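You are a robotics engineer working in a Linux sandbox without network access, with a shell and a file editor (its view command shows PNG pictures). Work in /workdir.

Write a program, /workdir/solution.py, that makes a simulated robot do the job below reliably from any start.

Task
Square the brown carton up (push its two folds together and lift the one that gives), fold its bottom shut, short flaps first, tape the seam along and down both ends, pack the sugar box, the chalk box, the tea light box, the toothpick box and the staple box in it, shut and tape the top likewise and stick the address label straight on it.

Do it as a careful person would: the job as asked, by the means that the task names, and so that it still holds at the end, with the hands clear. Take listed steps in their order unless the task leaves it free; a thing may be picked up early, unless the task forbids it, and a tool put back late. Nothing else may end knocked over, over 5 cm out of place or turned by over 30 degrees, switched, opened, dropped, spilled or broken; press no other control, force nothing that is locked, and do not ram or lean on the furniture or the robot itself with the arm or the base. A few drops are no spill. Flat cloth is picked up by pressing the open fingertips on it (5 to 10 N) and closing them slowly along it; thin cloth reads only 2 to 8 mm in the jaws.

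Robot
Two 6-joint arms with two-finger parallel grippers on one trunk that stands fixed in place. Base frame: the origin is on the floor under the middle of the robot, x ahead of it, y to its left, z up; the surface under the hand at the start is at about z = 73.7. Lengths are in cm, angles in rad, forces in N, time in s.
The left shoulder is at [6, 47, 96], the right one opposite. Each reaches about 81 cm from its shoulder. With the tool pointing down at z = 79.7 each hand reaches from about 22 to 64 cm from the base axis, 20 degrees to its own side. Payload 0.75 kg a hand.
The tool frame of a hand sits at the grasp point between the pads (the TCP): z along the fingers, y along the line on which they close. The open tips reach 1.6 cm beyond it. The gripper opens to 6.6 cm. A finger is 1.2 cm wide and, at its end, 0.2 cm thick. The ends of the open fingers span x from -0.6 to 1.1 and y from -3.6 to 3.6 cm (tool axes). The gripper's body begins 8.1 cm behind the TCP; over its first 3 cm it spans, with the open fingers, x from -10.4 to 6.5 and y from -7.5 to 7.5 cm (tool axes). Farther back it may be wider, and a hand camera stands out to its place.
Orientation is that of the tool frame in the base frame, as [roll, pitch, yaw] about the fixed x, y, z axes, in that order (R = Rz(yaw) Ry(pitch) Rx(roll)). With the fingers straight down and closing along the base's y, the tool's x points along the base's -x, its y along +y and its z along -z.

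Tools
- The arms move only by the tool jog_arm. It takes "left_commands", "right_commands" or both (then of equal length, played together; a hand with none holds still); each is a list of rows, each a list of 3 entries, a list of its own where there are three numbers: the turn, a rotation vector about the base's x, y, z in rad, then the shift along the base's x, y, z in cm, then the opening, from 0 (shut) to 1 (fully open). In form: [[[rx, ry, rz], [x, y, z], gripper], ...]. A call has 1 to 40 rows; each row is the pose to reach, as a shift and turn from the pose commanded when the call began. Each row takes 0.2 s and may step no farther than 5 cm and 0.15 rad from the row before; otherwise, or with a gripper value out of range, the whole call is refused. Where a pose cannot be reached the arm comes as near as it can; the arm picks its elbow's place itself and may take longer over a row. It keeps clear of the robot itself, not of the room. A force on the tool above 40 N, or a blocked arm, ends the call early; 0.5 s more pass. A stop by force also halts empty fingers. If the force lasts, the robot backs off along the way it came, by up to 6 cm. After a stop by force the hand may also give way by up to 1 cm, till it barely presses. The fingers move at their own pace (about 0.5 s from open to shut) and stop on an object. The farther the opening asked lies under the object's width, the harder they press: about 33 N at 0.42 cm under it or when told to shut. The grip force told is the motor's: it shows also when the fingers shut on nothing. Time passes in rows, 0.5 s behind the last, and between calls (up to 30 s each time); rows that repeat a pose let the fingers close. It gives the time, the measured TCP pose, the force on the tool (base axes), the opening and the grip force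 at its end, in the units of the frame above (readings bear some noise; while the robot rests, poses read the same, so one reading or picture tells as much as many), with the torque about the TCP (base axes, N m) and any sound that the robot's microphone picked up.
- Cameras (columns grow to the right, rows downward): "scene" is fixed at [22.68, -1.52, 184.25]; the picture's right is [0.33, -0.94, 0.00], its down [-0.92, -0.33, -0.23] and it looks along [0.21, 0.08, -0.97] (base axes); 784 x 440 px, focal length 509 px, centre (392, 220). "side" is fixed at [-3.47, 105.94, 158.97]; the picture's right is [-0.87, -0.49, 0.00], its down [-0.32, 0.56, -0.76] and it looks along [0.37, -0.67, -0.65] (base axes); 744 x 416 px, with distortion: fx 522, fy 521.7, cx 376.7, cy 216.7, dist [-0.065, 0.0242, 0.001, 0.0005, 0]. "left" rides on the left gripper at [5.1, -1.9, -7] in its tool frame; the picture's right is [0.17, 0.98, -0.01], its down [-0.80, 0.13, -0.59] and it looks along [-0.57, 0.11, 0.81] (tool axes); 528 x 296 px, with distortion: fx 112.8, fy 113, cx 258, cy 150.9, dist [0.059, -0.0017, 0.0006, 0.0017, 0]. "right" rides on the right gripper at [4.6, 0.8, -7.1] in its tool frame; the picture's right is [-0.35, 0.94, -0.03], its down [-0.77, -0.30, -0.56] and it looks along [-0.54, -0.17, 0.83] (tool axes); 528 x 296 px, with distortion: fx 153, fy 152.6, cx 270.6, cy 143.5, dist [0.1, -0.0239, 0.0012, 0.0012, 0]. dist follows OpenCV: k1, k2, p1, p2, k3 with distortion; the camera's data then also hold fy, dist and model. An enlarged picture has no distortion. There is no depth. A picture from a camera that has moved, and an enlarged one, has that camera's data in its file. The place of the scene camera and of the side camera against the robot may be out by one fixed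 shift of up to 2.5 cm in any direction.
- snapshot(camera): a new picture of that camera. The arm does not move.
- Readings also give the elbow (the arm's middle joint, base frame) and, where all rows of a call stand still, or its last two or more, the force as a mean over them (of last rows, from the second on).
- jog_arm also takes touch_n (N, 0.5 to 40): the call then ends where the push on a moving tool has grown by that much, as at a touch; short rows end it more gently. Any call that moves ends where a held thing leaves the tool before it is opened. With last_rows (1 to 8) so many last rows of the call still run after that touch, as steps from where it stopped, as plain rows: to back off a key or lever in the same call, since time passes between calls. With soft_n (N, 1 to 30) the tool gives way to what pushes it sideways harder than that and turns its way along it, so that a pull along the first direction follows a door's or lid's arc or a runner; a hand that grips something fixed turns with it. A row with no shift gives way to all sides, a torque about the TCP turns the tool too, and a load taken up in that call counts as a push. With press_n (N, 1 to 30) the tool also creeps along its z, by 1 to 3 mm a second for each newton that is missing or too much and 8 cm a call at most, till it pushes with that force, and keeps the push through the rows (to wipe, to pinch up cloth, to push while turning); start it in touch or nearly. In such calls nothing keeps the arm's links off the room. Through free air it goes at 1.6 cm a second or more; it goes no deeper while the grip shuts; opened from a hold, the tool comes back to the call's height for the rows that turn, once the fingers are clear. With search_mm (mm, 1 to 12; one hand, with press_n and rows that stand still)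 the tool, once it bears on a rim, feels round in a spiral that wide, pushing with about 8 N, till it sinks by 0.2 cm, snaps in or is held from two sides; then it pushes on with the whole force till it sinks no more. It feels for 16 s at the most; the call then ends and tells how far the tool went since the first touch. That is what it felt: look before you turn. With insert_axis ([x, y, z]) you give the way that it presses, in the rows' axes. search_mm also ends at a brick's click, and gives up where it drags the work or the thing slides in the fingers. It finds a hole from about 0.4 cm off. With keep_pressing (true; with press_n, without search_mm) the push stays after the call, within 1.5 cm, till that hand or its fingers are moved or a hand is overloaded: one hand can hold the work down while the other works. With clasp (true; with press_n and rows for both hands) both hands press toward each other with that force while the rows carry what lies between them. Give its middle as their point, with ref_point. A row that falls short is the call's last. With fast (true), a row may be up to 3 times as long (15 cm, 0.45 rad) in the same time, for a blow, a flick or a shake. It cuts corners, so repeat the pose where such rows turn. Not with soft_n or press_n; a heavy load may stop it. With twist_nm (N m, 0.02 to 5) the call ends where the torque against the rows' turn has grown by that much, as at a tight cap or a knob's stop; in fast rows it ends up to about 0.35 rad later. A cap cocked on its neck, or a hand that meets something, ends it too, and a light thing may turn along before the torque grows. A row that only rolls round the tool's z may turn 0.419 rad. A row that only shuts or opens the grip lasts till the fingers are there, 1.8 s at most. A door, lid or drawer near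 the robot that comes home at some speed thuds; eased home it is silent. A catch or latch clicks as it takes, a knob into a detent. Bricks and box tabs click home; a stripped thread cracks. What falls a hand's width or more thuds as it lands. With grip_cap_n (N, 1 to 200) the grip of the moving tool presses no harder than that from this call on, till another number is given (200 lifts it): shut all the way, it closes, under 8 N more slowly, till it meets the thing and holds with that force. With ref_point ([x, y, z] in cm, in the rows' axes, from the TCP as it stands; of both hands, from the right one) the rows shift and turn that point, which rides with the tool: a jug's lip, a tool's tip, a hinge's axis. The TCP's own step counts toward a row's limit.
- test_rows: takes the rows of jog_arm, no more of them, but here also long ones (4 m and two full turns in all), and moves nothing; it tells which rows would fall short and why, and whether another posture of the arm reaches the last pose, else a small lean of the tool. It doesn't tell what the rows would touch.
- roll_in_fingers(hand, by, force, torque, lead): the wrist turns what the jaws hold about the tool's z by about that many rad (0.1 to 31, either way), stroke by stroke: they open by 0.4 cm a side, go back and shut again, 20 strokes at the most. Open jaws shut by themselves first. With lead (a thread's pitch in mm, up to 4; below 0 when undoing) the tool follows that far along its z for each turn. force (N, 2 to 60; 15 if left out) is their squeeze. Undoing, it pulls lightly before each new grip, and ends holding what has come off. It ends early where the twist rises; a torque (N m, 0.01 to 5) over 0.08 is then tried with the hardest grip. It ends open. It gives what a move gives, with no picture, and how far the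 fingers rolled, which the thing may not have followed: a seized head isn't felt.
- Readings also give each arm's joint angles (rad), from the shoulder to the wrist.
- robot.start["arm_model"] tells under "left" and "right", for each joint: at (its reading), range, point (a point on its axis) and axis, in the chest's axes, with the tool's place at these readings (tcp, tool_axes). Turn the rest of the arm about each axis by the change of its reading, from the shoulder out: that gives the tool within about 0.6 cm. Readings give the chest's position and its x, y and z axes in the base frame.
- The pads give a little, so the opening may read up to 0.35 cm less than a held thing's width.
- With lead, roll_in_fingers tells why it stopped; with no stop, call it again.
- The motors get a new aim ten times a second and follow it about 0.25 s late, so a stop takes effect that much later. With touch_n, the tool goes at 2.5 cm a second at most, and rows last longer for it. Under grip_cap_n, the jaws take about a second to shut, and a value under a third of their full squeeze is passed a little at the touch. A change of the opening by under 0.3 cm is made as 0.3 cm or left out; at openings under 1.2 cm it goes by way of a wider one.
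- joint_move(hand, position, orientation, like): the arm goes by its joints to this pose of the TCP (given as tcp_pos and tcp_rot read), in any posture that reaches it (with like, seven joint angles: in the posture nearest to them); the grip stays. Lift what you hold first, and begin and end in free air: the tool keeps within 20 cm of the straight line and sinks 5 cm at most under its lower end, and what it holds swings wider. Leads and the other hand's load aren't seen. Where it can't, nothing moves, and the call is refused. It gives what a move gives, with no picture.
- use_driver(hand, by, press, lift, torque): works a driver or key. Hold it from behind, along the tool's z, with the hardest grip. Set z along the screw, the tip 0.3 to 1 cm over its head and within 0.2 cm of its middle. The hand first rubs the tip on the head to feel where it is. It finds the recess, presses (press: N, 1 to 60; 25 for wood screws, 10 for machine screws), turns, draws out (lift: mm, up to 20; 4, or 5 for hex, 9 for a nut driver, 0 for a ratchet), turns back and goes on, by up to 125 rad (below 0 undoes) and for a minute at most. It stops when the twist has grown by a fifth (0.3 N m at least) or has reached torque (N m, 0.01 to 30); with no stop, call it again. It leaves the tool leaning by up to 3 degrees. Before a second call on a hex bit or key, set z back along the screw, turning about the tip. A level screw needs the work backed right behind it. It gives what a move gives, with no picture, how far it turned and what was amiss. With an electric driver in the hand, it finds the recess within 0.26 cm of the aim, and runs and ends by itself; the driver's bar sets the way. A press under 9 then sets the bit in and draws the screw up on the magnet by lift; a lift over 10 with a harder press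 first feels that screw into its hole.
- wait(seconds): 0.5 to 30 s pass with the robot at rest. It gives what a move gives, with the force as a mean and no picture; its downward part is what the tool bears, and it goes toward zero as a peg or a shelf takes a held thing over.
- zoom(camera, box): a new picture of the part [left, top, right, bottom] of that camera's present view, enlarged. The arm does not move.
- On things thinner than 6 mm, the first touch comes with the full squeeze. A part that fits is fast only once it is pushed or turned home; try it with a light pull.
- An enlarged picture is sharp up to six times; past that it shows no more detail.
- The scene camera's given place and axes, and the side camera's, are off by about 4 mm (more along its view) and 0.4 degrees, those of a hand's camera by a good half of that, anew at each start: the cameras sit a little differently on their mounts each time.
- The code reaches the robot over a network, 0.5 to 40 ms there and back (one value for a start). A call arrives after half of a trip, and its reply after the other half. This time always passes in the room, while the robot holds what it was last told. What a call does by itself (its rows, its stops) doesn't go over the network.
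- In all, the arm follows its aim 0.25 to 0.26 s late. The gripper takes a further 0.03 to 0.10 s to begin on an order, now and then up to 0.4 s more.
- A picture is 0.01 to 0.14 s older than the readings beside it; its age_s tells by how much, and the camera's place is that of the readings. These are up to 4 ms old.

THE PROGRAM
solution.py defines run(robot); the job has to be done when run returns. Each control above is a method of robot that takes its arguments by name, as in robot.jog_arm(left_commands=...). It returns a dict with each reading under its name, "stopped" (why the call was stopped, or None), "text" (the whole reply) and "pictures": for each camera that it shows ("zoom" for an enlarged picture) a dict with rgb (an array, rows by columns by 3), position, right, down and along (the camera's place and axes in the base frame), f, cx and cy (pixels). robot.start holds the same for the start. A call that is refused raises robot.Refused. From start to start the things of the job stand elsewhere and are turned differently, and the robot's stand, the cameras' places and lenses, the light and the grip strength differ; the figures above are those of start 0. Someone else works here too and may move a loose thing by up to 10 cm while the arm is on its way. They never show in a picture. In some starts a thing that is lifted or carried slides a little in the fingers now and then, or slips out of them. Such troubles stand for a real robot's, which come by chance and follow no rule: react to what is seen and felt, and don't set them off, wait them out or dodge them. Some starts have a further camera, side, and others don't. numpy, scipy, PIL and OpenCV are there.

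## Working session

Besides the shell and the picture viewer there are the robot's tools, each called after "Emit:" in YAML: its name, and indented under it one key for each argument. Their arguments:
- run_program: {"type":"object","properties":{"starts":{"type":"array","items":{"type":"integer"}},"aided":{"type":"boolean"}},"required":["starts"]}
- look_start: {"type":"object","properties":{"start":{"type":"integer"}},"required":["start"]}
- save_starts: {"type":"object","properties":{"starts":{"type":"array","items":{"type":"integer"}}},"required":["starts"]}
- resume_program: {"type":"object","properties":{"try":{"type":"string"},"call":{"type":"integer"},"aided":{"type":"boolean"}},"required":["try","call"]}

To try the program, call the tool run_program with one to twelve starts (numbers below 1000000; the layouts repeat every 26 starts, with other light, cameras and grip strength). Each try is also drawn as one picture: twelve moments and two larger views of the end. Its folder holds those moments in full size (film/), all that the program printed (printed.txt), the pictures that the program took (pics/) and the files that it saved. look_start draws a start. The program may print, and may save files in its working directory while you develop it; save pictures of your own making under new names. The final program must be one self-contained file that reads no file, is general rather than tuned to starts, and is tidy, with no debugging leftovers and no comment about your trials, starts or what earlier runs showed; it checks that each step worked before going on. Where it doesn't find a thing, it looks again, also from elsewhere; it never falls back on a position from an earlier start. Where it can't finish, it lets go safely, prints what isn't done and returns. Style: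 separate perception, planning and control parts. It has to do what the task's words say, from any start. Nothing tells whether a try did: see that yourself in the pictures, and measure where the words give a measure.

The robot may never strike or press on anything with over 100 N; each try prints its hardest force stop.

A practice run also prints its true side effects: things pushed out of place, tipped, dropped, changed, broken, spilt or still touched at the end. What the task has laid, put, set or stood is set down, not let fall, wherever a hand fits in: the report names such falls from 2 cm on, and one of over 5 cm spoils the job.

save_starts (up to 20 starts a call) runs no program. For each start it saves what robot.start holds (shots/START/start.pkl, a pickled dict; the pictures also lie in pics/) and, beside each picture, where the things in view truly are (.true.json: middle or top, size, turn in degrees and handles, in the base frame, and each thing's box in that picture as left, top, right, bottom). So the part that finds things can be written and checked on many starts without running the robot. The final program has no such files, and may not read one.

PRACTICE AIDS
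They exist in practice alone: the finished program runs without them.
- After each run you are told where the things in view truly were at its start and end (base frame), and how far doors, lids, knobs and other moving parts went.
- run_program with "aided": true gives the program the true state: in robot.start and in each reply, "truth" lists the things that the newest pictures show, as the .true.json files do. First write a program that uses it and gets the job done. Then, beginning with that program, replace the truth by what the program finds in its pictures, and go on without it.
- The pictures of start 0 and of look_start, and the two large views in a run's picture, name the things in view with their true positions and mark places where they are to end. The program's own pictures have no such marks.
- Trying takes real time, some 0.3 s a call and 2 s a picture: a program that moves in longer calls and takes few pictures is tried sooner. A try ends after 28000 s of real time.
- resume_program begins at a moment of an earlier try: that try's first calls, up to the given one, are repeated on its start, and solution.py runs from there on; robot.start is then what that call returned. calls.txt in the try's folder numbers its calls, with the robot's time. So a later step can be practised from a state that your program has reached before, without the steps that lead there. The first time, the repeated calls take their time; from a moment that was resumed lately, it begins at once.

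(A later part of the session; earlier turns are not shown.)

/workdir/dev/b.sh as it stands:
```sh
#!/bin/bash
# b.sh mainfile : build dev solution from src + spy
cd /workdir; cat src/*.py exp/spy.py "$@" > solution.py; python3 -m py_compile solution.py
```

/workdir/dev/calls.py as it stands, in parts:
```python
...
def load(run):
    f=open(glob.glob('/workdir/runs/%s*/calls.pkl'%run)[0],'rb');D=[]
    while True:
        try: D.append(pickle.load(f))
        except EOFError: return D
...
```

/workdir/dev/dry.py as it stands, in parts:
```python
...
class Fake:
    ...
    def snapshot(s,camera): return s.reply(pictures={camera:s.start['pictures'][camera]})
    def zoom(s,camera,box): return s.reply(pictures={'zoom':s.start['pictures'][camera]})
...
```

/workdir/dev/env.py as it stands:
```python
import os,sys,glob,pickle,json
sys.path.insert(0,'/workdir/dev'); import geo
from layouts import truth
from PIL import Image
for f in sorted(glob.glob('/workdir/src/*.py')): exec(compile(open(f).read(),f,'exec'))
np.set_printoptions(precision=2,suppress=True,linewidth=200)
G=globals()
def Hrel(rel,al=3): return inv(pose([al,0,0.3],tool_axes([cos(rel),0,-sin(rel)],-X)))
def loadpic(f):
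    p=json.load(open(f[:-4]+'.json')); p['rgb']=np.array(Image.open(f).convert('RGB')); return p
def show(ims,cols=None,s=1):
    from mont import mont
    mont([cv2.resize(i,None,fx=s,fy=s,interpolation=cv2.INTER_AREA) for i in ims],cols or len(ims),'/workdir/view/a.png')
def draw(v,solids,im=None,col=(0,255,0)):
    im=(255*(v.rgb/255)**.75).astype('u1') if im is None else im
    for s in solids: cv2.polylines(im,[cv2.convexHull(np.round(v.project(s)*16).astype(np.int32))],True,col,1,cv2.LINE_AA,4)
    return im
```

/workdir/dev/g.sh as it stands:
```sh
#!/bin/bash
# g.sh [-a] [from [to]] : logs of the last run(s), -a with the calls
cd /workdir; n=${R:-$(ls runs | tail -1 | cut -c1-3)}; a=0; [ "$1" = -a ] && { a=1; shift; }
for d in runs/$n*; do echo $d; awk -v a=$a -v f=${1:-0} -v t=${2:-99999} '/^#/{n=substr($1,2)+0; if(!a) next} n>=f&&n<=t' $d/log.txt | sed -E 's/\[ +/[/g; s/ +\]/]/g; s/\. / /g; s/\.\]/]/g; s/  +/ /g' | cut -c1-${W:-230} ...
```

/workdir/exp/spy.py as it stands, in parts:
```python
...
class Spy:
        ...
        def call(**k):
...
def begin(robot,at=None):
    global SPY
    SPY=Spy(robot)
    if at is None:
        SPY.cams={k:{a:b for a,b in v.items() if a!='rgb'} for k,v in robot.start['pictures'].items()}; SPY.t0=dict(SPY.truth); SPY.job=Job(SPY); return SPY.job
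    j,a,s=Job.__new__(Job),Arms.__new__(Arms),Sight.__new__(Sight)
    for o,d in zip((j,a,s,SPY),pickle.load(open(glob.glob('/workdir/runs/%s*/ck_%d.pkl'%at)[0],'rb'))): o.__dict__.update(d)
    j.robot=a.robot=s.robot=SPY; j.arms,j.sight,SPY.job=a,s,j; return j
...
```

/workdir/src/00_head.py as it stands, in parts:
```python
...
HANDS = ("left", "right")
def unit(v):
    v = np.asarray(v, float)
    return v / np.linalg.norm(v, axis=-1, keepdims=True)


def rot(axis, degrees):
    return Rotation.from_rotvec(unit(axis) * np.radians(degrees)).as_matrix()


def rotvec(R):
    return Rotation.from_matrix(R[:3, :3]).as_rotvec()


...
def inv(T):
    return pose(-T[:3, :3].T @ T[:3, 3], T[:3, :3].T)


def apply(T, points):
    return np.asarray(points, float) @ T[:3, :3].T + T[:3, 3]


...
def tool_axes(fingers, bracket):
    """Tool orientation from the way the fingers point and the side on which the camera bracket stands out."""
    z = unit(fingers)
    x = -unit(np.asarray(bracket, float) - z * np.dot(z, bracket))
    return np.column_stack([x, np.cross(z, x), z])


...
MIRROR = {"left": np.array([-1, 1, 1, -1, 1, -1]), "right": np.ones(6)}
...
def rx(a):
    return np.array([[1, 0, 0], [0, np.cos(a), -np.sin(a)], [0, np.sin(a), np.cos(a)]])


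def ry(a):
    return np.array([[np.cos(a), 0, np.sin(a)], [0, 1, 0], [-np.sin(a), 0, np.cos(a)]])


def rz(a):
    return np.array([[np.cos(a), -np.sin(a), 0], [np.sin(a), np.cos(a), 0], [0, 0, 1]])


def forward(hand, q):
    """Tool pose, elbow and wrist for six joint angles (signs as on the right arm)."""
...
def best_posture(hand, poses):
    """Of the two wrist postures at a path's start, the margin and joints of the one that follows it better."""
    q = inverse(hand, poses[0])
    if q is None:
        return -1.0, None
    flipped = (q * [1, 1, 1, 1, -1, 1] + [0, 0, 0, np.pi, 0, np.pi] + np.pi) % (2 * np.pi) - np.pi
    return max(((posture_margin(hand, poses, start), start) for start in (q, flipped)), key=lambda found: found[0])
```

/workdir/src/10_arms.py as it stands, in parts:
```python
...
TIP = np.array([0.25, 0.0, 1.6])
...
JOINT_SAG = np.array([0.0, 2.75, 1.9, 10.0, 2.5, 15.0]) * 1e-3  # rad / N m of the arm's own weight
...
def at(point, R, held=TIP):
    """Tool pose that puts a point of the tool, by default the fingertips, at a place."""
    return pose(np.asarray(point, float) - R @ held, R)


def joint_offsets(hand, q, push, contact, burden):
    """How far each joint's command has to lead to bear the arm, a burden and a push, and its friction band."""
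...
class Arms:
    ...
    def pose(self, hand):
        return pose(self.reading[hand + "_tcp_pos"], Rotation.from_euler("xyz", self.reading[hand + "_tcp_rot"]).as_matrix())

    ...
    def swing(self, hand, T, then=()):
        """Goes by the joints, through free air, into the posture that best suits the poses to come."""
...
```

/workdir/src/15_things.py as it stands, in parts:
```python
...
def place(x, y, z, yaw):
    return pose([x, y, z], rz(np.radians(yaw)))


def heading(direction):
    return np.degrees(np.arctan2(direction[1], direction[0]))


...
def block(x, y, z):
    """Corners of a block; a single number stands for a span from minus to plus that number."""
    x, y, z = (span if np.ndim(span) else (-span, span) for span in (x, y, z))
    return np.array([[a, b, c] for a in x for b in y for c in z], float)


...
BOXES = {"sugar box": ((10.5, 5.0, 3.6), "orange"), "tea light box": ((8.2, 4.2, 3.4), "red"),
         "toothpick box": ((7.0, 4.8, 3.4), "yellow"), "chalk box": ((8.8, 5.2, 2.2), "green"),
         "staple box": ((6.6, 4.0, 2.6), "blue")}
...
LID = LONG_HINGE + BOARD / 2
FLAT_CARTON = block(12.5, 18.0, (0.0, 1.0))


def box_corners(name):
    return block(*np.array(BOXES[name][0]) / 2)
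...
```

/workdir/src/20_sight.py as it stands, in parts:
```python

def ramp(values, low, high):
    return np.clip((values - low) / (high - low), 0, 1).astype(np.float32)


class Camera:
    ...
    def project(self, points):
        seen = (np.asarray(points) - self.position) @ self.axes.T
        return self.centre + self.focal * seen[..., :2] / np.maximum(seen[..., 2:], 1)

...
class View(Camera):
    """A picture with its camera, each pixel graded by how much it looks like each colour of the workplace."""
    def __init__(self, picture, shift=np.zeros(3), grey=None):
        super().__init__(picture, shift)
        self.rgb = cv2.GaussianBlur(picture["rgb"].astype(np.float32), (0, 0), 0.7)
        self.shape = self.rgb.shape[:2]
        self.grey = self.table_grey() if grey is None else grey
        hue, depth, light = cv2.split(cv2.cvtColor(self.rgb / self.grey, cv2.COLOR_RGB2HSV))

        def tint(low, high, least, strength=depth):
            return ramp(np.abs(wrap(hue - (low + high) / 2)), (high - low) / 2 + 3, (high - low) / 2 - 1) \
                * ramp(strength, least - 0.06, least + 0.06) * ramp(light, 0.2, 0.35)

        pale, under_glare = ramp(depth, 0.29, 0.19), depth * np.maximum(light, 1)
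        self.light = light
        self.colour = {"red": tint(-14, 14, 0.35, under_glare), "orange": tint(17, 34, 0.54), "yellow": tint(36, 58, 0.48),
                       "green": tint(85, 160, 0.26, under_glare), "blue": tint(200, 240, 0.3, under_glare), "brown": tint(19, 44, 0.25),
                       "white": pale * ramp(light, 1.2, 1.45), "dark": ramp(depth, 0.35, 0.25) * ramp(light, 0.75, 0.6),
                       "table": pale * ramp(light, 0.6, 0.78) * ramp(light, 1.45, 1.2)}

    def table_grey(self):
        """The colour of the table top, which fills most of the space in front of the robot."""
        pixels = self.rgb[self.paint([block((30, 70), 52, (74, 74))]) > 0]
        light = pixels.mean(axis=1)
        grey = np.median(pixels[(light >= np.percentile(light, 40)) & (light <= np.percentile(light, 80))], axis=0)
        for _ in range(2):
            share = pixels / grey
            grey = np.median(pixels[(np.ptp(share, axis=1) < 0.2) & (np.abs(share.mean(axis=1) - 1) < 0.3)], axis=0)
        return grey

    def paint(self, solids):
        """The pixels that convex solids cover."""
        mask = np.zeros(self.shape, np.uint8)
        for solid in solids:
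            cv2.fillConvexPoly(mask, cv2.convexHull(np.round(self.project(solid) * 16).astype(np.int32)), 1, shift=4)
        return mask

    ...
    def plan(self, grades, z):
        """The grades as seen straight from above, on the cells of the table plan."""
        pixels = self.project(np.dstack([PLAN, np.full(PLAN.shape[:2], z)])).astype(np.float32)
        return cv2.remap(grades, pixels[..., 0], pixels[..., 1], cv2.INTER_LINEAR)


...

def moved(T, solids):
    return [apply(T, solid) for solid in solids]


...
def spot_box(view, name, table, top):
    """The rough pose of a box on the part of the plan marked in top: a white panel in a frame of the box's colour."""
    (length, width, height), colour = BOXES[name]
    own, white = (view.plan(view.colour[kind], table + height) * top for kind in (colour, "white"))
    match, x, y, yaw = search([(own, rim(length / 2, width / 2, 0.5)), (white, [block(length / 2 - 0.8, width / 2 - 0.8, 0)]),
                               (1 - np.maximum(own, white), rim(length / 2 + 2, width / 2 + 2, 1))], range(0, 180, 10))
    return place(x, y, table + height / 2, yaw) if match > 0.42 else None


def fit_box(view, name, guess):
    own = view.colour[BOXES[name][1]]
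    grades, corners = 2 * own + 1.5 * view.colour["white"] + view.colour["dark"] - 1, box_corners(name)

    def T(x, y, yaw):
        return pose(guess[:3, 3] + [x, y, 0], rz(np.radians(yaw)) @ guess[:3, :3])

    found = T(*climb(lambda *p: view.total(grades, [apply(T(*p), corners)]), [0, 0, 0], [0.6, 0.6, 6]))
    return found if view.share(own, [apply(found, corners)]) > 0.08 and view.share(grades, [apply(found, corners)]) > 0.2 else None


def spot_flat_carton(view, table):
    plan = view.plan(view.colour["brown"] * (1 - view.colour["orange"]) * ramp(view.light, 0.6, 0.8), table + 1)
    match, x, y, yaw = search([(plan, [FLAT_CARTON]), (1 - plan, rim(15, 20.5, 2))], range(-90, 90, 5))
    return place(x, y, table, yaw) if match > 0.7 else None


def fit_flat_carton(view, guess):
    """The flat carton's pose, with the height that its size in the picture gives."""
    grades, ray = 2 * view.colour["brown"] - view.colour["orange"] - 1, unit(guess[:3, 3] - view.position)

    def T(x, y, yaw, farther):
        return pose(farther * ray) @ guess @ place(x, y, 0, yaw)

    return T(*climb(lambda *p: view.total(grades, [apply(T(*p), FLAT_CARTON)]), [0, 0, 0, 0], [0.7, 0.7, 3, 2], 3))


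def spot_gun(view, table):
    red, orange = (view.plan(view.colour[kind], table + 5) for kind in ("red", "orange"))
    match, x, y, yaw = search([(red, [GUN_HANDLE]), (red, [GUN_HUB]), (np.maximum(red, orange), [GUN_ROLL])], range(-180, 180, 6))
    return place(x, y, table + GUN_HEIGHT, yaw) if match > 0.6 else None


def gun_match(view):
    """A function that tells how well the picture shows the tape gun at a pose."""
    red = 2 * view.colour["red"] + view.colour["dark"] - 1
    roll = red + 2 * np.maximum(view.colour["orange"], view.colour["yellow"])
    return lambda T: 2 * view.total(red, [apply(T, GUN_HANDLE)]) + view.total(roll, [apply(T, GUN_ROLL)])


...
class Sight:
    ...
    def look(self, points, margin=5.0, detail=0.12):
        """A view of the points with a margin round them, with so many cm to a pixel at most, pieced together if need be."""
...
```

View /workdir/view/a.png

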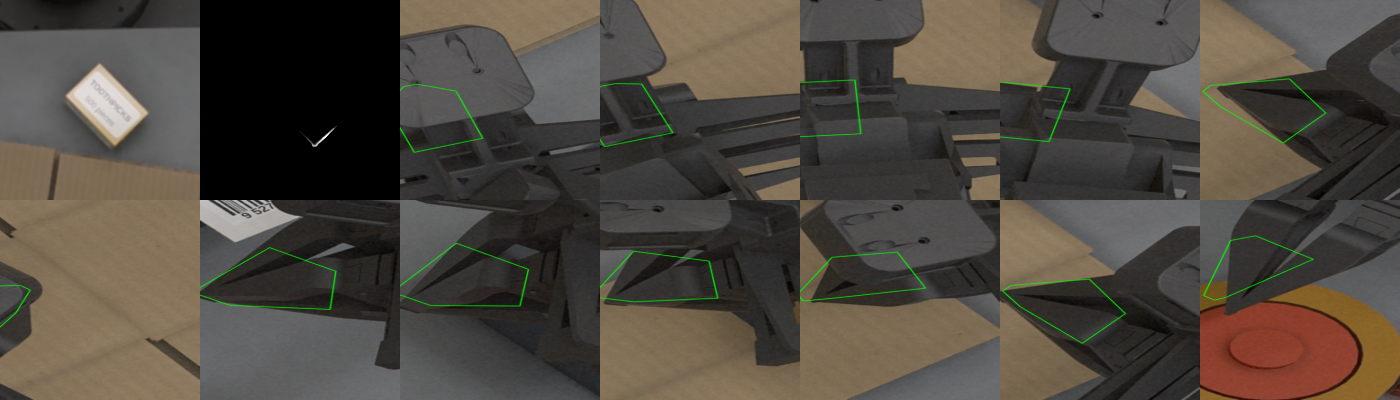

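```bash
cd /workdir; head -c 700 dev/fith.py
```

```text
import sys,pickle,glob
exec(open('/workdir/src/00_head.py').read())
np.set_printoptions(precision=2,suppress=True,linewidth=170)
import itertools
def proj(pic,C,P):
    p=apply(inv(C),P)
    K=np.array([[pic['f'],0,pic['cx']],[0,pic.get('fy',pic['f']),pic['cy']],[0,0,1]])
    return cv2.projectPoints(p,np.zeros(3),np.zeros(3),K,np.array(pic.get('dist',[0]*5),float))[0][:,0]
for run in ('runs/014_start8','runs/014_start3'):
  for h in HANDS:
    print(run,h)
    for f in sorted(glob.glob(run+'/v*_c_%s.pkl'%h))[:9]:
        pic,r,tr=pickle.load(open(f,'rb'))
        C=pose(pic['position'],np.column_stack([pic['right'],pic['down'],pic['along']]))
        T=pose(r[h+'_tcp_pos'],Rotation.from_eul
```

```bash
cd /workdir && python3 - <<'E'
s=open('src/20_sight.py').read()
s=s.replace('''        self.light = light
''','''        self.light = light
        self.tinge = {name: tint(*span, 0.22, under_glare) for name, span in HUES.items()}
''')
a=s.index('        self.colour = {"red"'); b=s.index('                       "white": pale')
s=s[:a]+'''        self.colour = {"red": tint(*HUES["red"], 0.35, under_glare), "amber": tint(17, 58, 0.54), "brown": tint(19, 44, 0.25, under_glare),
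'''+s[b:]
s=s.replace('''def ramp(values''','''HUES = {"red": (-14, 14), "orange": (17, 36), "yellow": (35, 60), "green": (85, 160), "blue": (200, 240)}


def ramp(values''',1)
s=s.replace('''(view.plan(view.colour[kind], table + height) * top for kind in (colour, "white"))''','''(view.plan(grades, table + height) * top for grades in (view.tinge[colour], view.colour["white"]))''')
s=s.replace('''own = view.colour[BOXES[name][1]]''','''own = view.tinge[BOXES[name][1]]''')
s=s.replace('view.colour["orange"])','view.colour["amber"])').replace('view.colour["orange"] - 1','view.colour["amber"] - 1').replace('for kind in ("red", "orange"))','for kind in ("red", "amber"))').replace('np.maximum(view.colour["orange"], view.colour["yellow"])','view.colour["amber"]')
s=s.replace("red, orange = (","red, amber = (").replace("np.maximum(red, orange)","np.maximum(red, amber)")
s=s.replace('''def moved(T, solids):''','''def trace(view, own, other, solids, reach):
    """Finds the edge between two grades along the outline of solids, within so many cm.

    Returns a function that tells, for the same solids placed elsewhere, by how many cm their outline misses it.
    """
    corners, first, samples, normals = np.vstack(solids), 0, [], []
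    pixels, mask, each = view.project(corners), view.paint(solids), np.eye(len(corners))
    for solid in solids:
        hull = first + cv2.convexHull(view.project(solid).astype(np.float32), returnPoints=False)[:, 0]
        for a, b in zip(hull, np.roll(hull, -1)):
            count = int(np.linalg.norm(corners[b] - corners[a]) / 0.5 + 0.5)
            samples += [each[a] + (each[b] - each[a]) * (i + 0.5) / count for i in range(count)]
            normals += [unit((pixels[b] - pixels[a])[::-1] * [1, -1])] * count
        first += len(solid)
    samples, normals, steps = np.array(samples), np.array(normals), np.linspace(-1.3, 1.3, 53)
    points, scale = view.project(samples @ corners), view.focal / np.maximum((samples @ corners - view.position) @ view.axes[2], 1)
    span = np.maximum(reach * scale, 5)

    def read(grades, offsets):
        where = (points[:, None] + offsets[..., None] * normals[:, None]).astype(np.float32)
        return cv2.remap(grades, where[..., 0], where[..., 1], cv2.INTER_LINEAR)

    inside, outside = read(own, span[:, None] * steps), read(other, span[:, None] * steps)
    step = ndimage.uniform_filter1d(inside, 6)[:, 3:-9] * ndimage.uniform_filter1d(outside, 6)[:, 10:-2]
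    best = (step * (1 - 0.3 * np.abs(steps[6:-6]))).argmax(axis=1)
    sure = (step.max(axis=1) > 0.3) & (read(mask, np.full((len(points), 1), 1.6))[:, 0] == 0)
    edge = points + (span * steps[6:-6][best])[:, None] * normals
    return lambda placed: (np.sum((view.project(samples @ np.vstack(placed)) - edge) * normals, axis=1) / scale)[sure]


def align(sightings, spread, reaches=(2.0, 1.0, 0.5)):
    """The numbers, each likely within its spread, for which outlines best follow the edges in the pictures.

    Each sighting is a view, the grades of a thing and of its background, and a function from the numbers to solids.
    Also returns how many cm of outline agree.
    """
    numbers, spread = np.zeros(len(spread)), np.asarray(spread, float)
    for reach in reaches:
        traces = [(trace(view, own, other, model(*numbers), reach), model) for view, own, other, model in sightings]

        def misses(trial):
            return np.concatenate([miss(model(*trial)) for miss, model in traces])

        def costs(trial):
            miss = misses(trial) / (0.3 * reach)
            return np.concatenate([np.sign(miss) * np.sqrt(np.log1p(miss ** 2)), 2 * trial / spread])

        numbers = optimize.least_squares(costs, numbers, x_scale=spread, xtol=1e-3, ftol=1e-4).x
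    return numbers, 0.5 * np.sum(np.abs(misses(numbers)) < 0.25)


def moved(T, solids):''')
open('src/20_sight.py','w').write(s)
E
cat > exp/m1.py <<'E'
def main(robot):
    j=begin(robot); A,S=j.arms,j.sight; SIDE={'left':1,'right':-1}
    park=lambda h:A.swing(h,at([10,SIDE[h]*76,106],tool_axes(-Z,SIDE[h]*Y)))
    for h in HANDS: park(h)
    SPY.snapshot(camera='scene')
    v=S.look(block((22,78),(-72,60),(74,78)),0,0.1); F=fit_flat_carton(v,spot_flat_carton(v,74)); c=F[:3,3]; rng=np.random.default_rng(0)
    for h in HANDS:
        n=0
        while n<16:
            d=unit(rng.normal(size=3)); p=c+d*rng.uniform(18,30); R=tool_axes(-d,rng.normal(size=3))@rot(Y,12); T=pose(p,R)
            if d[2]<0.6 or p[2]<89 or not 30<apply(T,[0,0,-15])[0]<52 or best_posture(h,[T])[0]<0.2: continue
            try: A.swing(h,T)
            except robot.Refused: continue
            n+=1; A.call('wait',seconds=0.5); r=SPY.zoom(camera=h,box=[0,0,528,296]); View(r['pictures']['zoom'],np.zeros(3),S.grey)
            View(SPY.snapshot(camera=h)['pictures'][h],np.zeros(3),S.grey)
        park(h)
E
dev/b.sh exp/m1.py
```

```text
(no output)
```

Emit:
run_program:
  starts: [18,3]
  aided: true

```text
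start 18: the program ran to its end; ended at 135 s after 139 calls; force stops 0; side effects: none; picture: runs/075_start18/film.png
truly, at the start (base frame, cm): brown carton middle [46.1, 15.1, 74.1], turned -104.0 degrees; sugar box middle [58.1, 31.8, 75.7], turned 43.0 degrees; brown carton inside top [41.8, 16.2, 81.8], turned -104.0 degrees; chalk box middle [65.6, 15.1, 75.0], turned 61.0 degrees; tea light box middle [50.9, 48.5, 75.6], turned -110.0 degrees; toothpick box middle [45.1, 36.9, 75.6], turned 15.0 degrees; staple box middle [64.5, 41.4, 75.2], turned -37.0 degrees; address label middle [41.4, -36.5, 81.4], turned -104.0 degrees; brown carton back bottom flap middle [33.9, 2.7, 75.0], turned to 0.0 degrees (shut 90.0, open 0.0); brown carton back wall middle [42.5, 0.5, 75.0], turned to 178.0 degrees (shut 90.0, open 0.0); red tape gun middle [38.6, -18.1, 76.8], turned 13.0 degrees; brown carton front bottom flap middle [37.5, 17.2, 74.1], turned to 0.0 degrees (shut 90.0, open 0.0); brown carton back top flap middle [51.1, -1.6, 75.0], turned to 0.0 degrees (shut 90.0, open 0.0); brown carton left bottom flap middle [38.6, 20.1, 74.7], turned to 0.0 degrees (shut 90.0, open 0.0); brown carton left wall middle [46.9, 18.0, 74.7], turned to 2.0 degrees (shut 90.0, open 0.0); brown carton front top flap middle [54.8, 12.9, 74.1], turned to 0.0 degrees (shut 90.0, open 0.0)
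truly, at the end (base frame, cm): brown carton middle [46.1, 15.1, 74.1], turned -104.0 degrees; sugar box middle [58.1, 31.8, 75.7], turned 43.0 degrees; brown carton inside top [41.8, 16.2, 81.8], turned -104.0 degrees; chalk box middle [65.6, 15.1, 75.0], turned 61.0 degrees; tea light box middle [50.9, 48.5, 75.6], turned -110.0 degrees; toothpick box middle [45.1, 36.9, 75.6], turned 15.0 degrees; staple box middle [64.5, 41.4, 75.2], turned -37.0 degrees; address label middle [41.4, -36.5, 81.4], turned -104.0 degrees
truly, parts that move: brown carton back bottom flap turns from 90 (shut) to 0 (open) degrees: 0 at the start, 0 to 0 on the way, 0 at the end; brown carton back wall turns from 90 (shut) to 0 (open) degrees: 178 at the start, 178 to 178 on the way, 178 at the end; brown carton front bottom flap turns from 90 (shut) to 0 (open) degrees: 0 at the start, 0 to 0 on the way, 0 at the end; brown carton back top flap turns from 90 (shut) to 0 (open) degrees: 0 at the start, 0 to 0 on the way, 0 at the end; brown carton left bottom flap turns from 90 (shut) to 0 (open) degrees: 0 at the start, 0 to 0 on the way, 0 at the end; brown carton left wall turns from 90 (shut) to 0 (open) degrees: 2 at the start, 2 to 2 on the way, 2 at the end; brown carton front top flap turns from 90 (shut) to 0 (open) degrees: 0 at the start, 0 to 0 on the way, 0 at the end; brown carton left top flap turns from 90 (shut) to 0 (open) degrees: 0 at the start, 0 to 0 on the way, 0 at the end

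start 3: the program ran to its end; ended at 132 s after 137 calls; force stops 0; side effects: none; picture: runs/075_start3/film.png
truly, at the start (base frame, cm): brown carton middle [39.0, 9.3, 74.0], turned -56.0 degrees; sugar box middle [34.4, 45.6, 75.7], turned -15.0 degrees; brown carton inside top [35.3, 6.8, 81.7], turned -56.0 degrees; chalk box middle [34.4, 27.1, 75.0], turned -79.0 degrees; tea light box middle [50.9, 36.8, 75.6], turned -113.0 degrees; toothpick box middle [47.9, 48.5, 75.6], turned -28.0 degrees; staple box middle [62.4, 36.9, 75.2], turned -117.0 degrees; address label middle [58.9, -36.9, 81.4], turned -78.0 degrees; brown carton front bottom flap middle [31.6, 4.4, 74.0], turned to 0.0 degrees (shut 90.0, open 0.0); brown carton back bottom flap middle [40.0, -8.1, 75.0], turned to 0.0 degrees (shut 90.0, open 0.0); brown carton left bottom flap middle [30.3, 7.1, 74.7], turned to 0.0 degrees (shut 90.0, open 0.0); brown carton back wall middle [47.4, -3.1, 75.0], turned to 178.0 degrees (shut 90.0, open 0.0); brown carton left wall middle [37.3, 11.8, 74.7], turned to 2.0 degrees (shut 90.0, open 0.0); brown carton front top flap middle [46.4, 14.3, 74.0], turned to 0.0 degrees (shut 90.0, open 0.0); brown carton back top flap middle [54.7, 1.9, 75.0], turned to 0.0 degrees (shut 90.0, open 0.0); brown carton left top flap middle [44.3, 16.6, 74.7], turned to 0.0 degrees (shut 90.0, open 0.0)
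truly, at the end (base frame, cm): brown carton middle [39.0, 9.3, 74.0], turned -56.0 degrees; sugar box middle [34.4, 45.6, 75.7], turned -15.0 degrees; brown carton inside top [35.3, 6.8, 81.7], turned -56.0 degrees; chalk box middle [34.4, 27.1, 75.0], turned -79.0 degrees; tea light box middle [50.9, 36.8, 75.6], turned -113.0 degrees; toothpick box middle [47.9, 48.5, 75.6], turned -28.0 degrees; staple box middle [62.4, 36.9, 75.2], turned -117.0 degrees; address label middle [58.9, -36.9, 81.4], turned -78.0 degrees
truly, parts that move: brown carton front bottom flap turns from 90 (shut) to 0 (open) degrees: 0 at the start, 0 to 0 on the way, 0 at the end; brown carton back bottom flap turns from 90 (shut) to 0 (open) degrees: 0 at the start, 0 to 0 on the way, 0 at the end; brown carton left bottom flap turns from 90 (shut) to 0 (open) degrees: 0 at the start, 0 to 0 on the way, 0 at the end; brown carton back wall turns from 90 (shut) to 0 (open) degrees: 178 at the start, 178 to 178 on the way, 178 at the end; brown carton left wall turns from 90 (shut) to 0 (open) degrees: 2 at the start, 2 to 2 on the way, 2 at the end; brown carton front top flap turns from 90 (shut) to 0 (open) degrees: 0 at the start, 0 to 0 on the way, 0 at the end; brown carton back top flap turns from 90 (shut) to 0 (open) degrees: 0 at the start, 0 to 0 on the way, 0 at the end; brown carton left top flap turns from 90 (shut) to 0 (open) degrees: 0 at the start, 0 to 0 on the way, 0 at the end
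```

```bash
cd /workdir && dev/g.sh; cat > /tmp/t.py <<'E'
exec(open('/workdir/dev/env.py').read())
fs=sorted(glob.glob('/workdir/runs/075_start18/p0*.pkl'))[1:]
P=[pickle.load(open(f,'rb'))[0] for f in fs]
for p in P[:2]+P[32:34]: print({k:(np.round(v,2) if k!='rgb' else v.shape) for k,v in p.items() if k in('rgb','f','cx','cy','along')})
show([cv2.resize(p['rgb'],(330,185),interpolation=cv2.INTER_AREA) for p in [P[i] for i in (0,1,2,4,32,33,34,36)]],4)
E
python3 /tmp/t.py
```

```text
runs/075_start18
runs/075_start3
{'along': array([ 0.38, -0.54, -0.75]), 'f': np.float64(179.0), 'cx': np.float64(269.9), 'cy': np.float64(151.5), 'rgb': (296, 528, 3)}
{'along': array([ 0.38, -0.54, -0.75]), 'f': np.float64(192.5), 'cx': np.float64(263.8), 'cy': np.float64(149.1), 'rgb': (296, 528, 3)}
{'along': array([ 0.65,  0.26, -0.72]), 'f': np.float64(148.3), 'cx': np.float64(271.2), 'cy': np.float64(141.8), 'rgb': (296, 528, 3)}
{'along': array([ 0.65,  0.26, -0.72]), 'f': np.float64(153.8), 'cx': np.float64(266.5), 'cy': np.float64(143.0), 'rgb': (296, 528, 3)}
```

View /workdir/view/a.png

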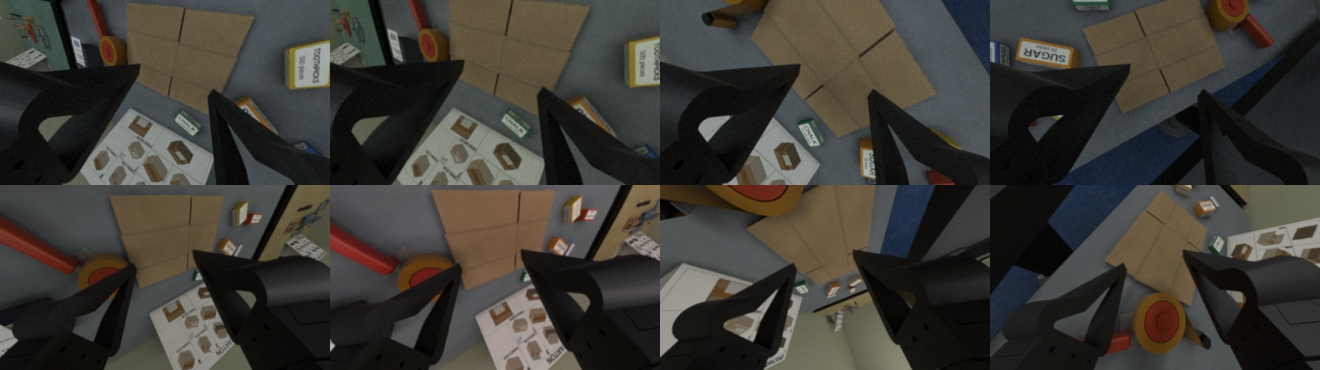

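```bash
cd /workdir && python3 - <<'E'
s=open('src/20_sight.py').read()
s=s.replace('''        pixels = self.rgb[self.paint([block((30, 70), 52, (74, 74))]) > 0]
        light''','''        points = np.array([[x, y, 74.0] for x in range(28, 70) for y in range(-55, 55)])
        points = points[(points - self.position) @ self.axes[2] > 1]
        points = points[np.linalg.norm(points - self.position, axis=1) < 15 + 2 * (self.position[2] - 74)]
        columns, rows = self.project(points).round().astype(int).T
        shown = (columns >= 0) & (columns < self.shape[1]) & (rows >= 0) & (rows < self.shape[0])
        pixels = self.rgb[rows[shown], columns[shown]] if shown.sum() > 30 else self.rgb.reshape(-1, 3)
        depth = np.ptp(pixels, axis=1) / (pixels.max(axis=1) + 1)
        pixels = pixels[depth <= max(0.25, np.percentile(depth, 10))] + 0.5
        light''')
s=s.replace('''        for _ in range(2):
            share = pixels / grey
            grey = np.median(pixels[(np.ptp(share, axis=1) < 0.2) & (np.abs(share.mean(axis=1) - 1) < 0.3)], axis=0)
''','''        for _ in range(2):
            off = np.maximum(np.ptp(pixels / grey, axis=1) / 0.2, np.abs((pixels / grey).mean(axis=1) - 1) / 0.3)
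            grey = np.median(pixels[off <= max(1, off.min())], axis=0)
''')
open('src/20_sight.py','w').write(s)
s=open('src/15_things.py').read()
s=s.replace('''FLAT_CARTON = block(12.5, 18.0, (0.0, 1.0))
''','''FLAT_CARTON = block(12.5, 18.0, (0.0, 1.0))
FLAT_LAYERS = [block(12.65, (-3, 18), (0, 0.4)), block(12.25, (-18, -3), (0.25, 0.65)),
               block(12.25, (3, 18), (0.6, 1.0)), block(12.65, (-18, 3), (0.9, 1.3))]
''')
open('src/15_things.py','w').write(s)
E
cat > /tmp/t.py <<'E'
exec(open('/workdir/dev/env.py').read())
import time
np.set_printoptions(precision=1)
ims=[];D={}
for k in (18,3):
    fs=sorted(glob.glob('/workdir/runs/075_start%d/p0*.pkl'%k))
    pic,sh,grey,tr,fr,rd=pickle.load(open(fs[0],'rb')); v=View(pic,sh,grey); F=fit_flat_carton(v,spot_flat_carton(v,74))
    i=tr['brown carton inside']; yaw=heading(F[:3,0]); F=place(*apply(place(*i['top'],yaw-90),[7.5,4.45,-7.75]),yaw)
    p,n=align([(v,v.colour['brown'],1-v.colour['brown'],lambda x,y,a,u,w:moved(F@place(x,y,0,a),[s*[1+u/12.65,1+w/18,1] for s in FLAT_LAYERS]))],[2,2,2,1,1]); print(k,F[:3,3],np.round(p*10),n)
    for f in fs[1::2]:
        pic,sh,grey,tr,fr,rd=pickle.load(open(f,'rb')); v=View(pic); h='left' if rd['left_tcp_pos'][0]>15 else 'right'
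        T=pose(rd[h+'_tcp_pos'],Rotation.from_euler('xyz',rd[h+'_tcp_rot']).as_matrix()); q=np.delete(rd[h+'_joint angles'],2)*MIRROR[h]
        true=lambda *p:pose(p[:3])@T@pose(R=Rotation.from_rotvec(np.radians(p[3:])).as_matrix())
        M=lambda *p:moved(T@inv(true(*p))@F,FLAT_LAYERS)
        own=v.colour['brown']*(1-v.colour['amber']*0); oth=(1-v.colour['brown'])*ramp(v.light,0.5,0.7)
        t=time.time(); p,n=align([(v,own,oth,M)],[1.5]*3+[6]*3,(3,2,1,0.5,0.5))
        D.setdefault((k,h),[]).append((q,T,p,n))
        if k==18: print(h[0],np.degrees(q).astype(int),'mm',np.round(p[:3]*10).astype(int),'deg',p[3:],int(n))
        if k==18: ims.append(draw(v,M(*p),draw(v,M(*0*p),col=(255,0,0))))
pickle.dump(D,open('/tmp/D.pkl','wb')); print(time.time()-t)
show(ims[::4],4,0.62)
E
python3 /tmp/t.py
```

```text
18 [44.4  7.9 74. ] [  0. -10.  -4.   0.  -2.] 124.0
l [-17  22  80 -31  84  12] mm [ 2 -1 -1] deg [-1.8  1.1 -0.7] 115
l [-36  26  81 -21  66 -44] mm [-2 11 -1] deg [-0.1 -1.   1.4] 81
l [ -32   -8  124  -37   31 -131] mm [ 5 -2  3] deg [ 0.3 -1.8  0.5] 121
l [-41  43  48  -6  94  -7] mm [ 3 -2  3] deg [-2.1  1.  -1.3] 66
l [  -7   17  108  -61   60 -115] mm [-1  0  4] deg [ 1.2 -1.5  0.6] 78
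l [-10   3 123 -52  56  41] mm [-4  3 -2] deg [-1.1  1.1  0.2] 99
l [ -9  20 114 108 -51  44] mm [-7 -3 -2] deg [ 0.5 -1.2  0.6] 71
l [ -15   22   90  -48   68 -102] mm [ 4  2 -4] deg [-0.4 -1.5 -0.8] 102
l [-35  22  79  -7  68  85] mm [ 1 -2 -1] deg [-0.2  1.8  0.4] 73
l [-28  39  45 -28  96 -95] mm [ 1  1 -3] deg [ 0.1 -1.8 -0.3] 98
l [-37  49  32  -7 107  28] mm [-12   5  -2] deg [-4.2 -0.9 -0.7] 89
l [-27   9  98 -20  62  49] mm [1 0 0] deg [-0.9  1.6  0.2] 106
l [-21   7 109 -30  53  75] mm [ 2  4 -1] deg [-0.   1.5  0.4] 96
l [-24  19  86 148 -62  29] mm [ 3  3 -2] deg [ 0.4 -1.7 -0.3] 87
l [-24  32  66 -24  88  23] mm [ 1  2 -3] deg [-1.4  0.5 -0.5] 94
l [-42  39  39 -10 101 -67] mm [ 3  2 -1] deg [-1.  -1.5 -0.6] 91
r [46 15 96 24 44 37] mm [ 5 -7 -5] deg [ 2.7  1.6 -0.8] 104
r [ 37  25  88  31  50 -46] mm [ 2 10 -7] deg [ 0.7  4.2 -0.8] 91
r [ 34  16 124 100  38   5] mm [-5  2 -4] deg [4.1 2.9 0.2] 103
r [  28   24   98 -112  -50 -109] mm [ -3   3 -13] deg [ 0.1 -2.7 -1. ] 108
r [ 34  29  70  22  67 -87] mm [-8 -2 -4] deg [-0.   4.8 -0.7] 105
r [ 40  34  57  26  69 118] mm [ 1  0 -9] deg [ 0.2 -4.2  0.3] 83
r [ 28  39  67  37  68 -91] mm [-9 -4 -5] deg [-0.6  4.4 -0.2] 90
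r [36 47 49 37 76 79] mm [-9 -1 -7] deg [ 2.  -4.6 -0.5] 93
r [41 42 53 28 73 81] mm [-7 -4 -8] deg [ 1.5 -4.1 -0.9] 88
r [ 48  13 116  50  19   8] mm [ 0 -2  0] deg [ 1.5  3.9 -1.1] 100
r [ 36  13 130 117  36  10] mm [-12   7 -12] deg [ 3.1  2.7 -0.8] 96
r [55 34 63  0 67 19] mm [11 -8  1] deg [ 2.3  1.5 -0.1] 84
r [ 42  20 104  36  29 -62] mm [ 0  2 -6] deg [-1.7  2.5 -2.1] 85
r [  27   20  102 -124  -41    9] mm [ 1  8 -8] deg [-2.3  1.6 -1.2] 109
r [63 40 57 -8 66 85] mm [ 4 -7  1] deg [ 0.8 -2.6 -1. ] 75
r [  40   28   71   18   57 -154] mm [-8 -4 -4] deg [-3.5  1.4 -1. ] 106
3 [43.2  3.2 74. ] [13.  8. -7.  1. -1.] 120.0
0.03713393211364746
```

View /workdir/view/a.png

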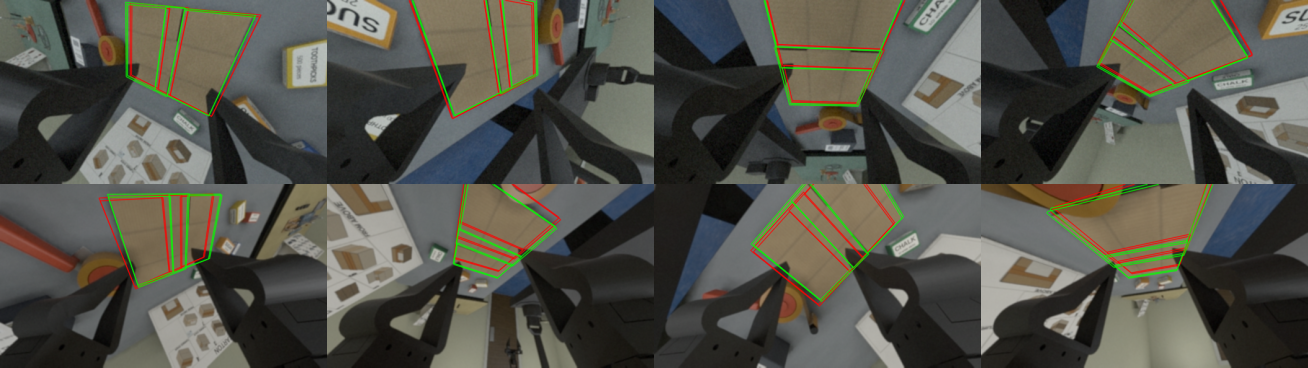

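```bash
cd /workdir && cat > /tmp/u.py <<'E'
exec(open('/workdir/dev/env.py').read())
np.set_printoptions(precision=1)
D=pickle.load(open('/tmp/D.pkl','rb'))
def tau(h,q): return joint_offsets(h,q,0*Z,TIP,(0.,TIP))[0]/np.maximum(JOINT_SAG,1e-9)
for (k,h),L in D.items():
    for name,sp in (('off',[5]*6+[1e-4]*6+[1e-4]*3),('off+base',[5]*6+[2]*3+[1e-4]*6),('off+flex',[5]*6+[1e-4]*3+[1,1,2]+[1e-4]*3),('off+tool',[5]*6+[1e-4]*6+[1]*3),('all',[5]*6+[2]*3+[1,1,2]+[.3]*3)):
        sp=np.array(sp)
        def res(x):
            o=[]
            for q,T,p,n in L:
                A=forward(h,q)[0]; dq=x[:6].copy(); dq[[1,2,4]]-=x[9:12]*tau(h,q)[[1,2,4]]; B=forward(h,q+np.radians(dq))[0]@pose(x[12:15])
                o.append(np.r_[B[:3,3]-A[:3,3]+x[6:9]-p[:3],(np.degrees(rotvec(A[:3,:3].T@B[:3,:3]))-p[3:])*0.5])
            return np.array(o)
        x=optimize.least_squares(lambda u:np.r_[res(u*sp).ravel()/0.2,u],0*sp,loss='soft_l1').x*sp
        print(k,h[0],name,x[np.abs(sp)>1e-3],'res mm',10*np.median(np.linalg.norm(res(x)[:,:3],axis=1)).round(2),'deg',2*np.median(np.linalg.norm(res(x)[:,3:],axis=1)).round(2))
E
python3 /tmp/u.py | sed -E 's/ +/ /g; s/0000+[0-9]//g'
```

```text
18 l off [-0.4 0.1 -0.2 1.7 -0.1 -0.9] res mm 3.9 deg 0.64
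18 l off+base [-0.3 1.1 -0.7 1.7 -0.3 -0.6 -0.2 0.1 0.7] res mm 3.5999999999999996 deg 0.6
18 l off+flex [-0.4 0. -0.5 1.7 -0. -1. 0. 0.1 -0.2] res mm 4.0 deg 0.64
18 l off+tool [-0.5 0.6 -0.4 1.7 -0.2 -0.9 0.1 -0. -0.3] res mm 3.5999999999999996 deg 0.56
18 l all [-0.1 2.7 -1.8 1.7 -0.4 -0.4 -0.6 0.1 1.1 -0.1 0.1 -0.1 0. -0. 0.2] res mm 3.5999999999999996 deg 0.6
18 r off [ 0.9 0.4 -0.6 -3.9 1.4 2.2] res mm 6.6 deg 1.52
18 r off+base [ 2. -1.4 0.9 -4.1 1.6 3.3 1.4 -0.2 -0.8] res mm 7.0 deg 1.6
18 r off+flex [ 0.9 1.7 0. -3.7 1.5 2.1 -0.1 -0.2 -0.2] res mm 7.0 deg 1.52
18 r off+tool [ 0.9 0.2 -0.5 -3.8 1.5 2.2 -0.4 -0.2 0.1] res mm 6.5 deg 1.56
18 r all [ 1.7 1.4 0.2 -3.9 1.7 2.9 0.7 -0.7 0.1 -0.2 -0.2 -0.3 -0.4 -0.1 0.5] res mm 6.1 deg 1.42
3 l off [-1.7 0.1 -0.5 4.5 0.9 2.1] res mm 6.3 deg 1.52
3 l off+base [-1.8 -1. -0.5 4.6 1.7 1.7 0.1 -0. -1.1] res mm 5.5 deg 1.14
3 l off+flex [-1.8 1.4 -2.2 4.5 0.8 2.1 -0.2 0.5 1.7] res mm 5.8 deg 1.24
3 l off+tool [-1.4 -0.7 -0.4 4.5 1.4 2.2 0.1 -0.2 0.8] res mm 5.8 deg 1.08
3 l all [-1.9 0.6 -1.8 4.5 1.3 1.7 -0.2 0.2 -0.5 -0.1 0.2 1.8 0.1 -0.1 0.2] res mm 4.9 deg 1.02
3 r off [-1.5 -0.1 -0.7 3. 1.9 -1.7] res mm 7.8 deg 1.36
3 r off+base [ 0.3 0.6 0.1 3. 0.8 -0.9 1.5 -0.8 1.4] res mm 5.699999999999999 deg 0.6
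3 r off+flex [-1.5 -0.7 3.2 2.9 2.4 -1.5 0.1 -1.2 2.2] res mm 7.3 deg 1.2
3 r off+tool [-0.8 2.7 -2.7 2.9 1.7 -1.4 0.2 0.2 -1.9] res mm 5.4 deg 0.76
3 r all [ 0.5 -1.6 1.1 2.9 0.7 -0.6 2. -0.4 0.4 0.1 0. 0.1 0.1 0.3 -0.6] res mm 4.4 deg 0.5
```

```bash
cd /workdir && cat > /tmp/u.py <<'E'
exec(open('/workdir/dev/env.py').read())
D=pickle.load(open('/tmp/D.pkl','rb'))
I=lambda a:' '.join('%d'%round(x) for x in a)
for key in ((18,'right'),(3,'left'),(3,'right')):
    print(key)
    for q,T,p,n in sorted(D[key],key=lambda e:abs(e[0][4])):
        if n<80: continue
        w=T[:3,:3]@p[3:]; fa=rz(q[0])@ry(q[1]+q[2]-np.pi/2); l5=fa@rx(q[3])@ry(q[4])
        print(I(np.degrees(q)),'| mm',I(10*rz(q[0]).T@p[:3]),'| w',I(10*rz(q[0]).T@w),'| l5',I(10*l5.T@w))
E
python3 /tmp/u.py
```

```text
(18, 'right')
49 13 116 50 19 8 | mm -1 -1 0 | w 7 30 30 | l5 -11 41 -9
42 21 105 36 30 -62 | mm 1 2 -6 | w -12 22 26 | l5 -21 26 -14
37 13 130 118 36 10 | mm -5 12 -12 | w 16 -1 39 | l5 -8 32 -25
34 16 124 101 38 6 | mm -3 5 -4 | w 15 24 41 | l5 2 33 -38
27 21 102 -124 -42 9 | mm 4 7 -8 | w -31 2 1 | l5 -12 12 26
47 15 96 25 44 37 | mm -1 -9 -5 | w -9 28 14 | l5 -8 29 -12
38 26 89 31 51 -46 | mm 8 7 -7 | w -30 29 13 | l5 -8 24 -35
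28 25 98 -112 -51 -109 | mm -1 4 -13 | w -28 5 5 | l5 -10 8 26
41 29 71 19 58 -155 | mm -9 2 -4 | w -38 5 -4 | l5 -10 2 -38
56 35 64 0 68 19 | mm 0 -14 1 | w -17 21 -2 | l5 -2 21 -17
35 29 70 23 68 -87 | mm -8 3 -4 | w -48 7 -1 | l5 -7 3 -47
29 40 67 37 69 -91 | mm -10 1 -5 | w -43 13 4 | l5 -2 5 -45
41 35 58 27 70 118 | mm 0 -1 -9 | w -33 27 -2 | l5 3 22 -36
42 42 54 28 74 81 | mm -8 1 -8 | w -43 10 6 | l5 -9 9 -43
36 48 49 37 76 80 | mm -8 5 -7 | w -48 13 8 | l5 -5 12 -49
(3, 'left')
-37 -7 122 -33 29 -140 | mm -2 3 -10 | w 36 -3 -47 | l5 58 12 4
-50 14 100 11 42 108 | mm -3 0 -1 | w 57 9 -50 | l5 69 4 31
-25 7 109 -30 52 71 | mm -6 -2 -7 | w 45 -4 -58 | l5 64 13 34
-15 3 123 -53 54 37 | mm -10 -5 -9 | w 31 -16 -60 | l5 61 15 31
-11 17 108 -63 58 -118 | mm -9 -4 -10 | w 29 -21 -49 | l5 53 11 28
-28 20 84 149 -62 25 | mm -5 -8 0 | w 68 -45 -33 | l5 67 31 -48
-31 10 97 -19 63 45 | mm -3 1 -8 | w 42 1 -53 | l5 57 13 34
-18 25 89 -49 67 -105 | mm -12 -14 3 | w 64 -39 -54 | l5 73 -8 56
-39 25 76 -7 70 81 | mm -5 3 -4 | w 47 1 -48 | l5 54 6 39
-39 37 58 -19 80 -100 | mm -7 -8 -3 | w 61 -11 -45 | l5 51 2 57
-21 23 79 -32 84 9 | mm -5 -4 -5 | w 44 -8 -50 | l5 44 14 49
-27 34 63 -25 89 20 | mm -10 0 -4 | w 41 -10 -47 | l5 43 8 46
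-31 43 39 -28 98 -100 | mm -6 -10 -3 | w 58 -15 -35 | l5 37 7 58
-44 48 39 -7 99 -11 | mm -8 -10 -2 | w 61 2 -36 | l5 28 7 65
(3, 'right')
40 17 110 39 30 -67 | mm -2 -10 11 | w 26 6 -4 | l5 17 12 16
33 11 134 114 39 11 | mm 10 -17 15 | w 17 0 -11 | l5 17 7 10
31 13 128 99 40 5 | mm 10 -14 15 | w 20 -1 -8 | l5 14 11 11
25 17 106 -123 -43 6 | mm 10 -4 9 | w 14 -8 -13 | l5 10 7 -17
45 12 101 26 44 34 | mm 1 -6 10 | w 26 6 3 | l5 10 11 22
36 22 94 32 50 -50 | mm 3 -8 15 | w 27 13 1 | l5 12 17 20
26 21 103 67 53 68 | mm 16 -13 14 | w 27 10 -4 | l5 19 15 16
63 35 67 -9 63 85 | mm 4 0 8 | w 27 25 -1 | l5 4 24 28
55 31 72 0 65 19 | mm 2 0 9 | w 25 21 3 | l5 2 21 25
32 25 76 24 67 -90 | mm 8 -12 9 | w 36 15 11 | l5 4 21 35
27 36 74 38 68 -95 | mm 5 1 10 | w 29 5 5 | l5 2 13 27
39 30 66 28 68 115 | mm 2 -9 8 | w 31 1 12 | l5 0 8 33
40 37 62 29 72 78 | mm 6 -4 12 | w 26 8 9 | l5 1 13 25
35 42 58 38 74 76 | mm 8 -6 12 | w 28 8 8 | l5 2 14 27
46 46 40 18 82 111 | mm 14 -4 9 | w 29 33 11 | l5 6 34 29
54 37 47 -4 89 -30 | mm -1 -4 6 | w 32 14 13 | l5 -10 13 34
```

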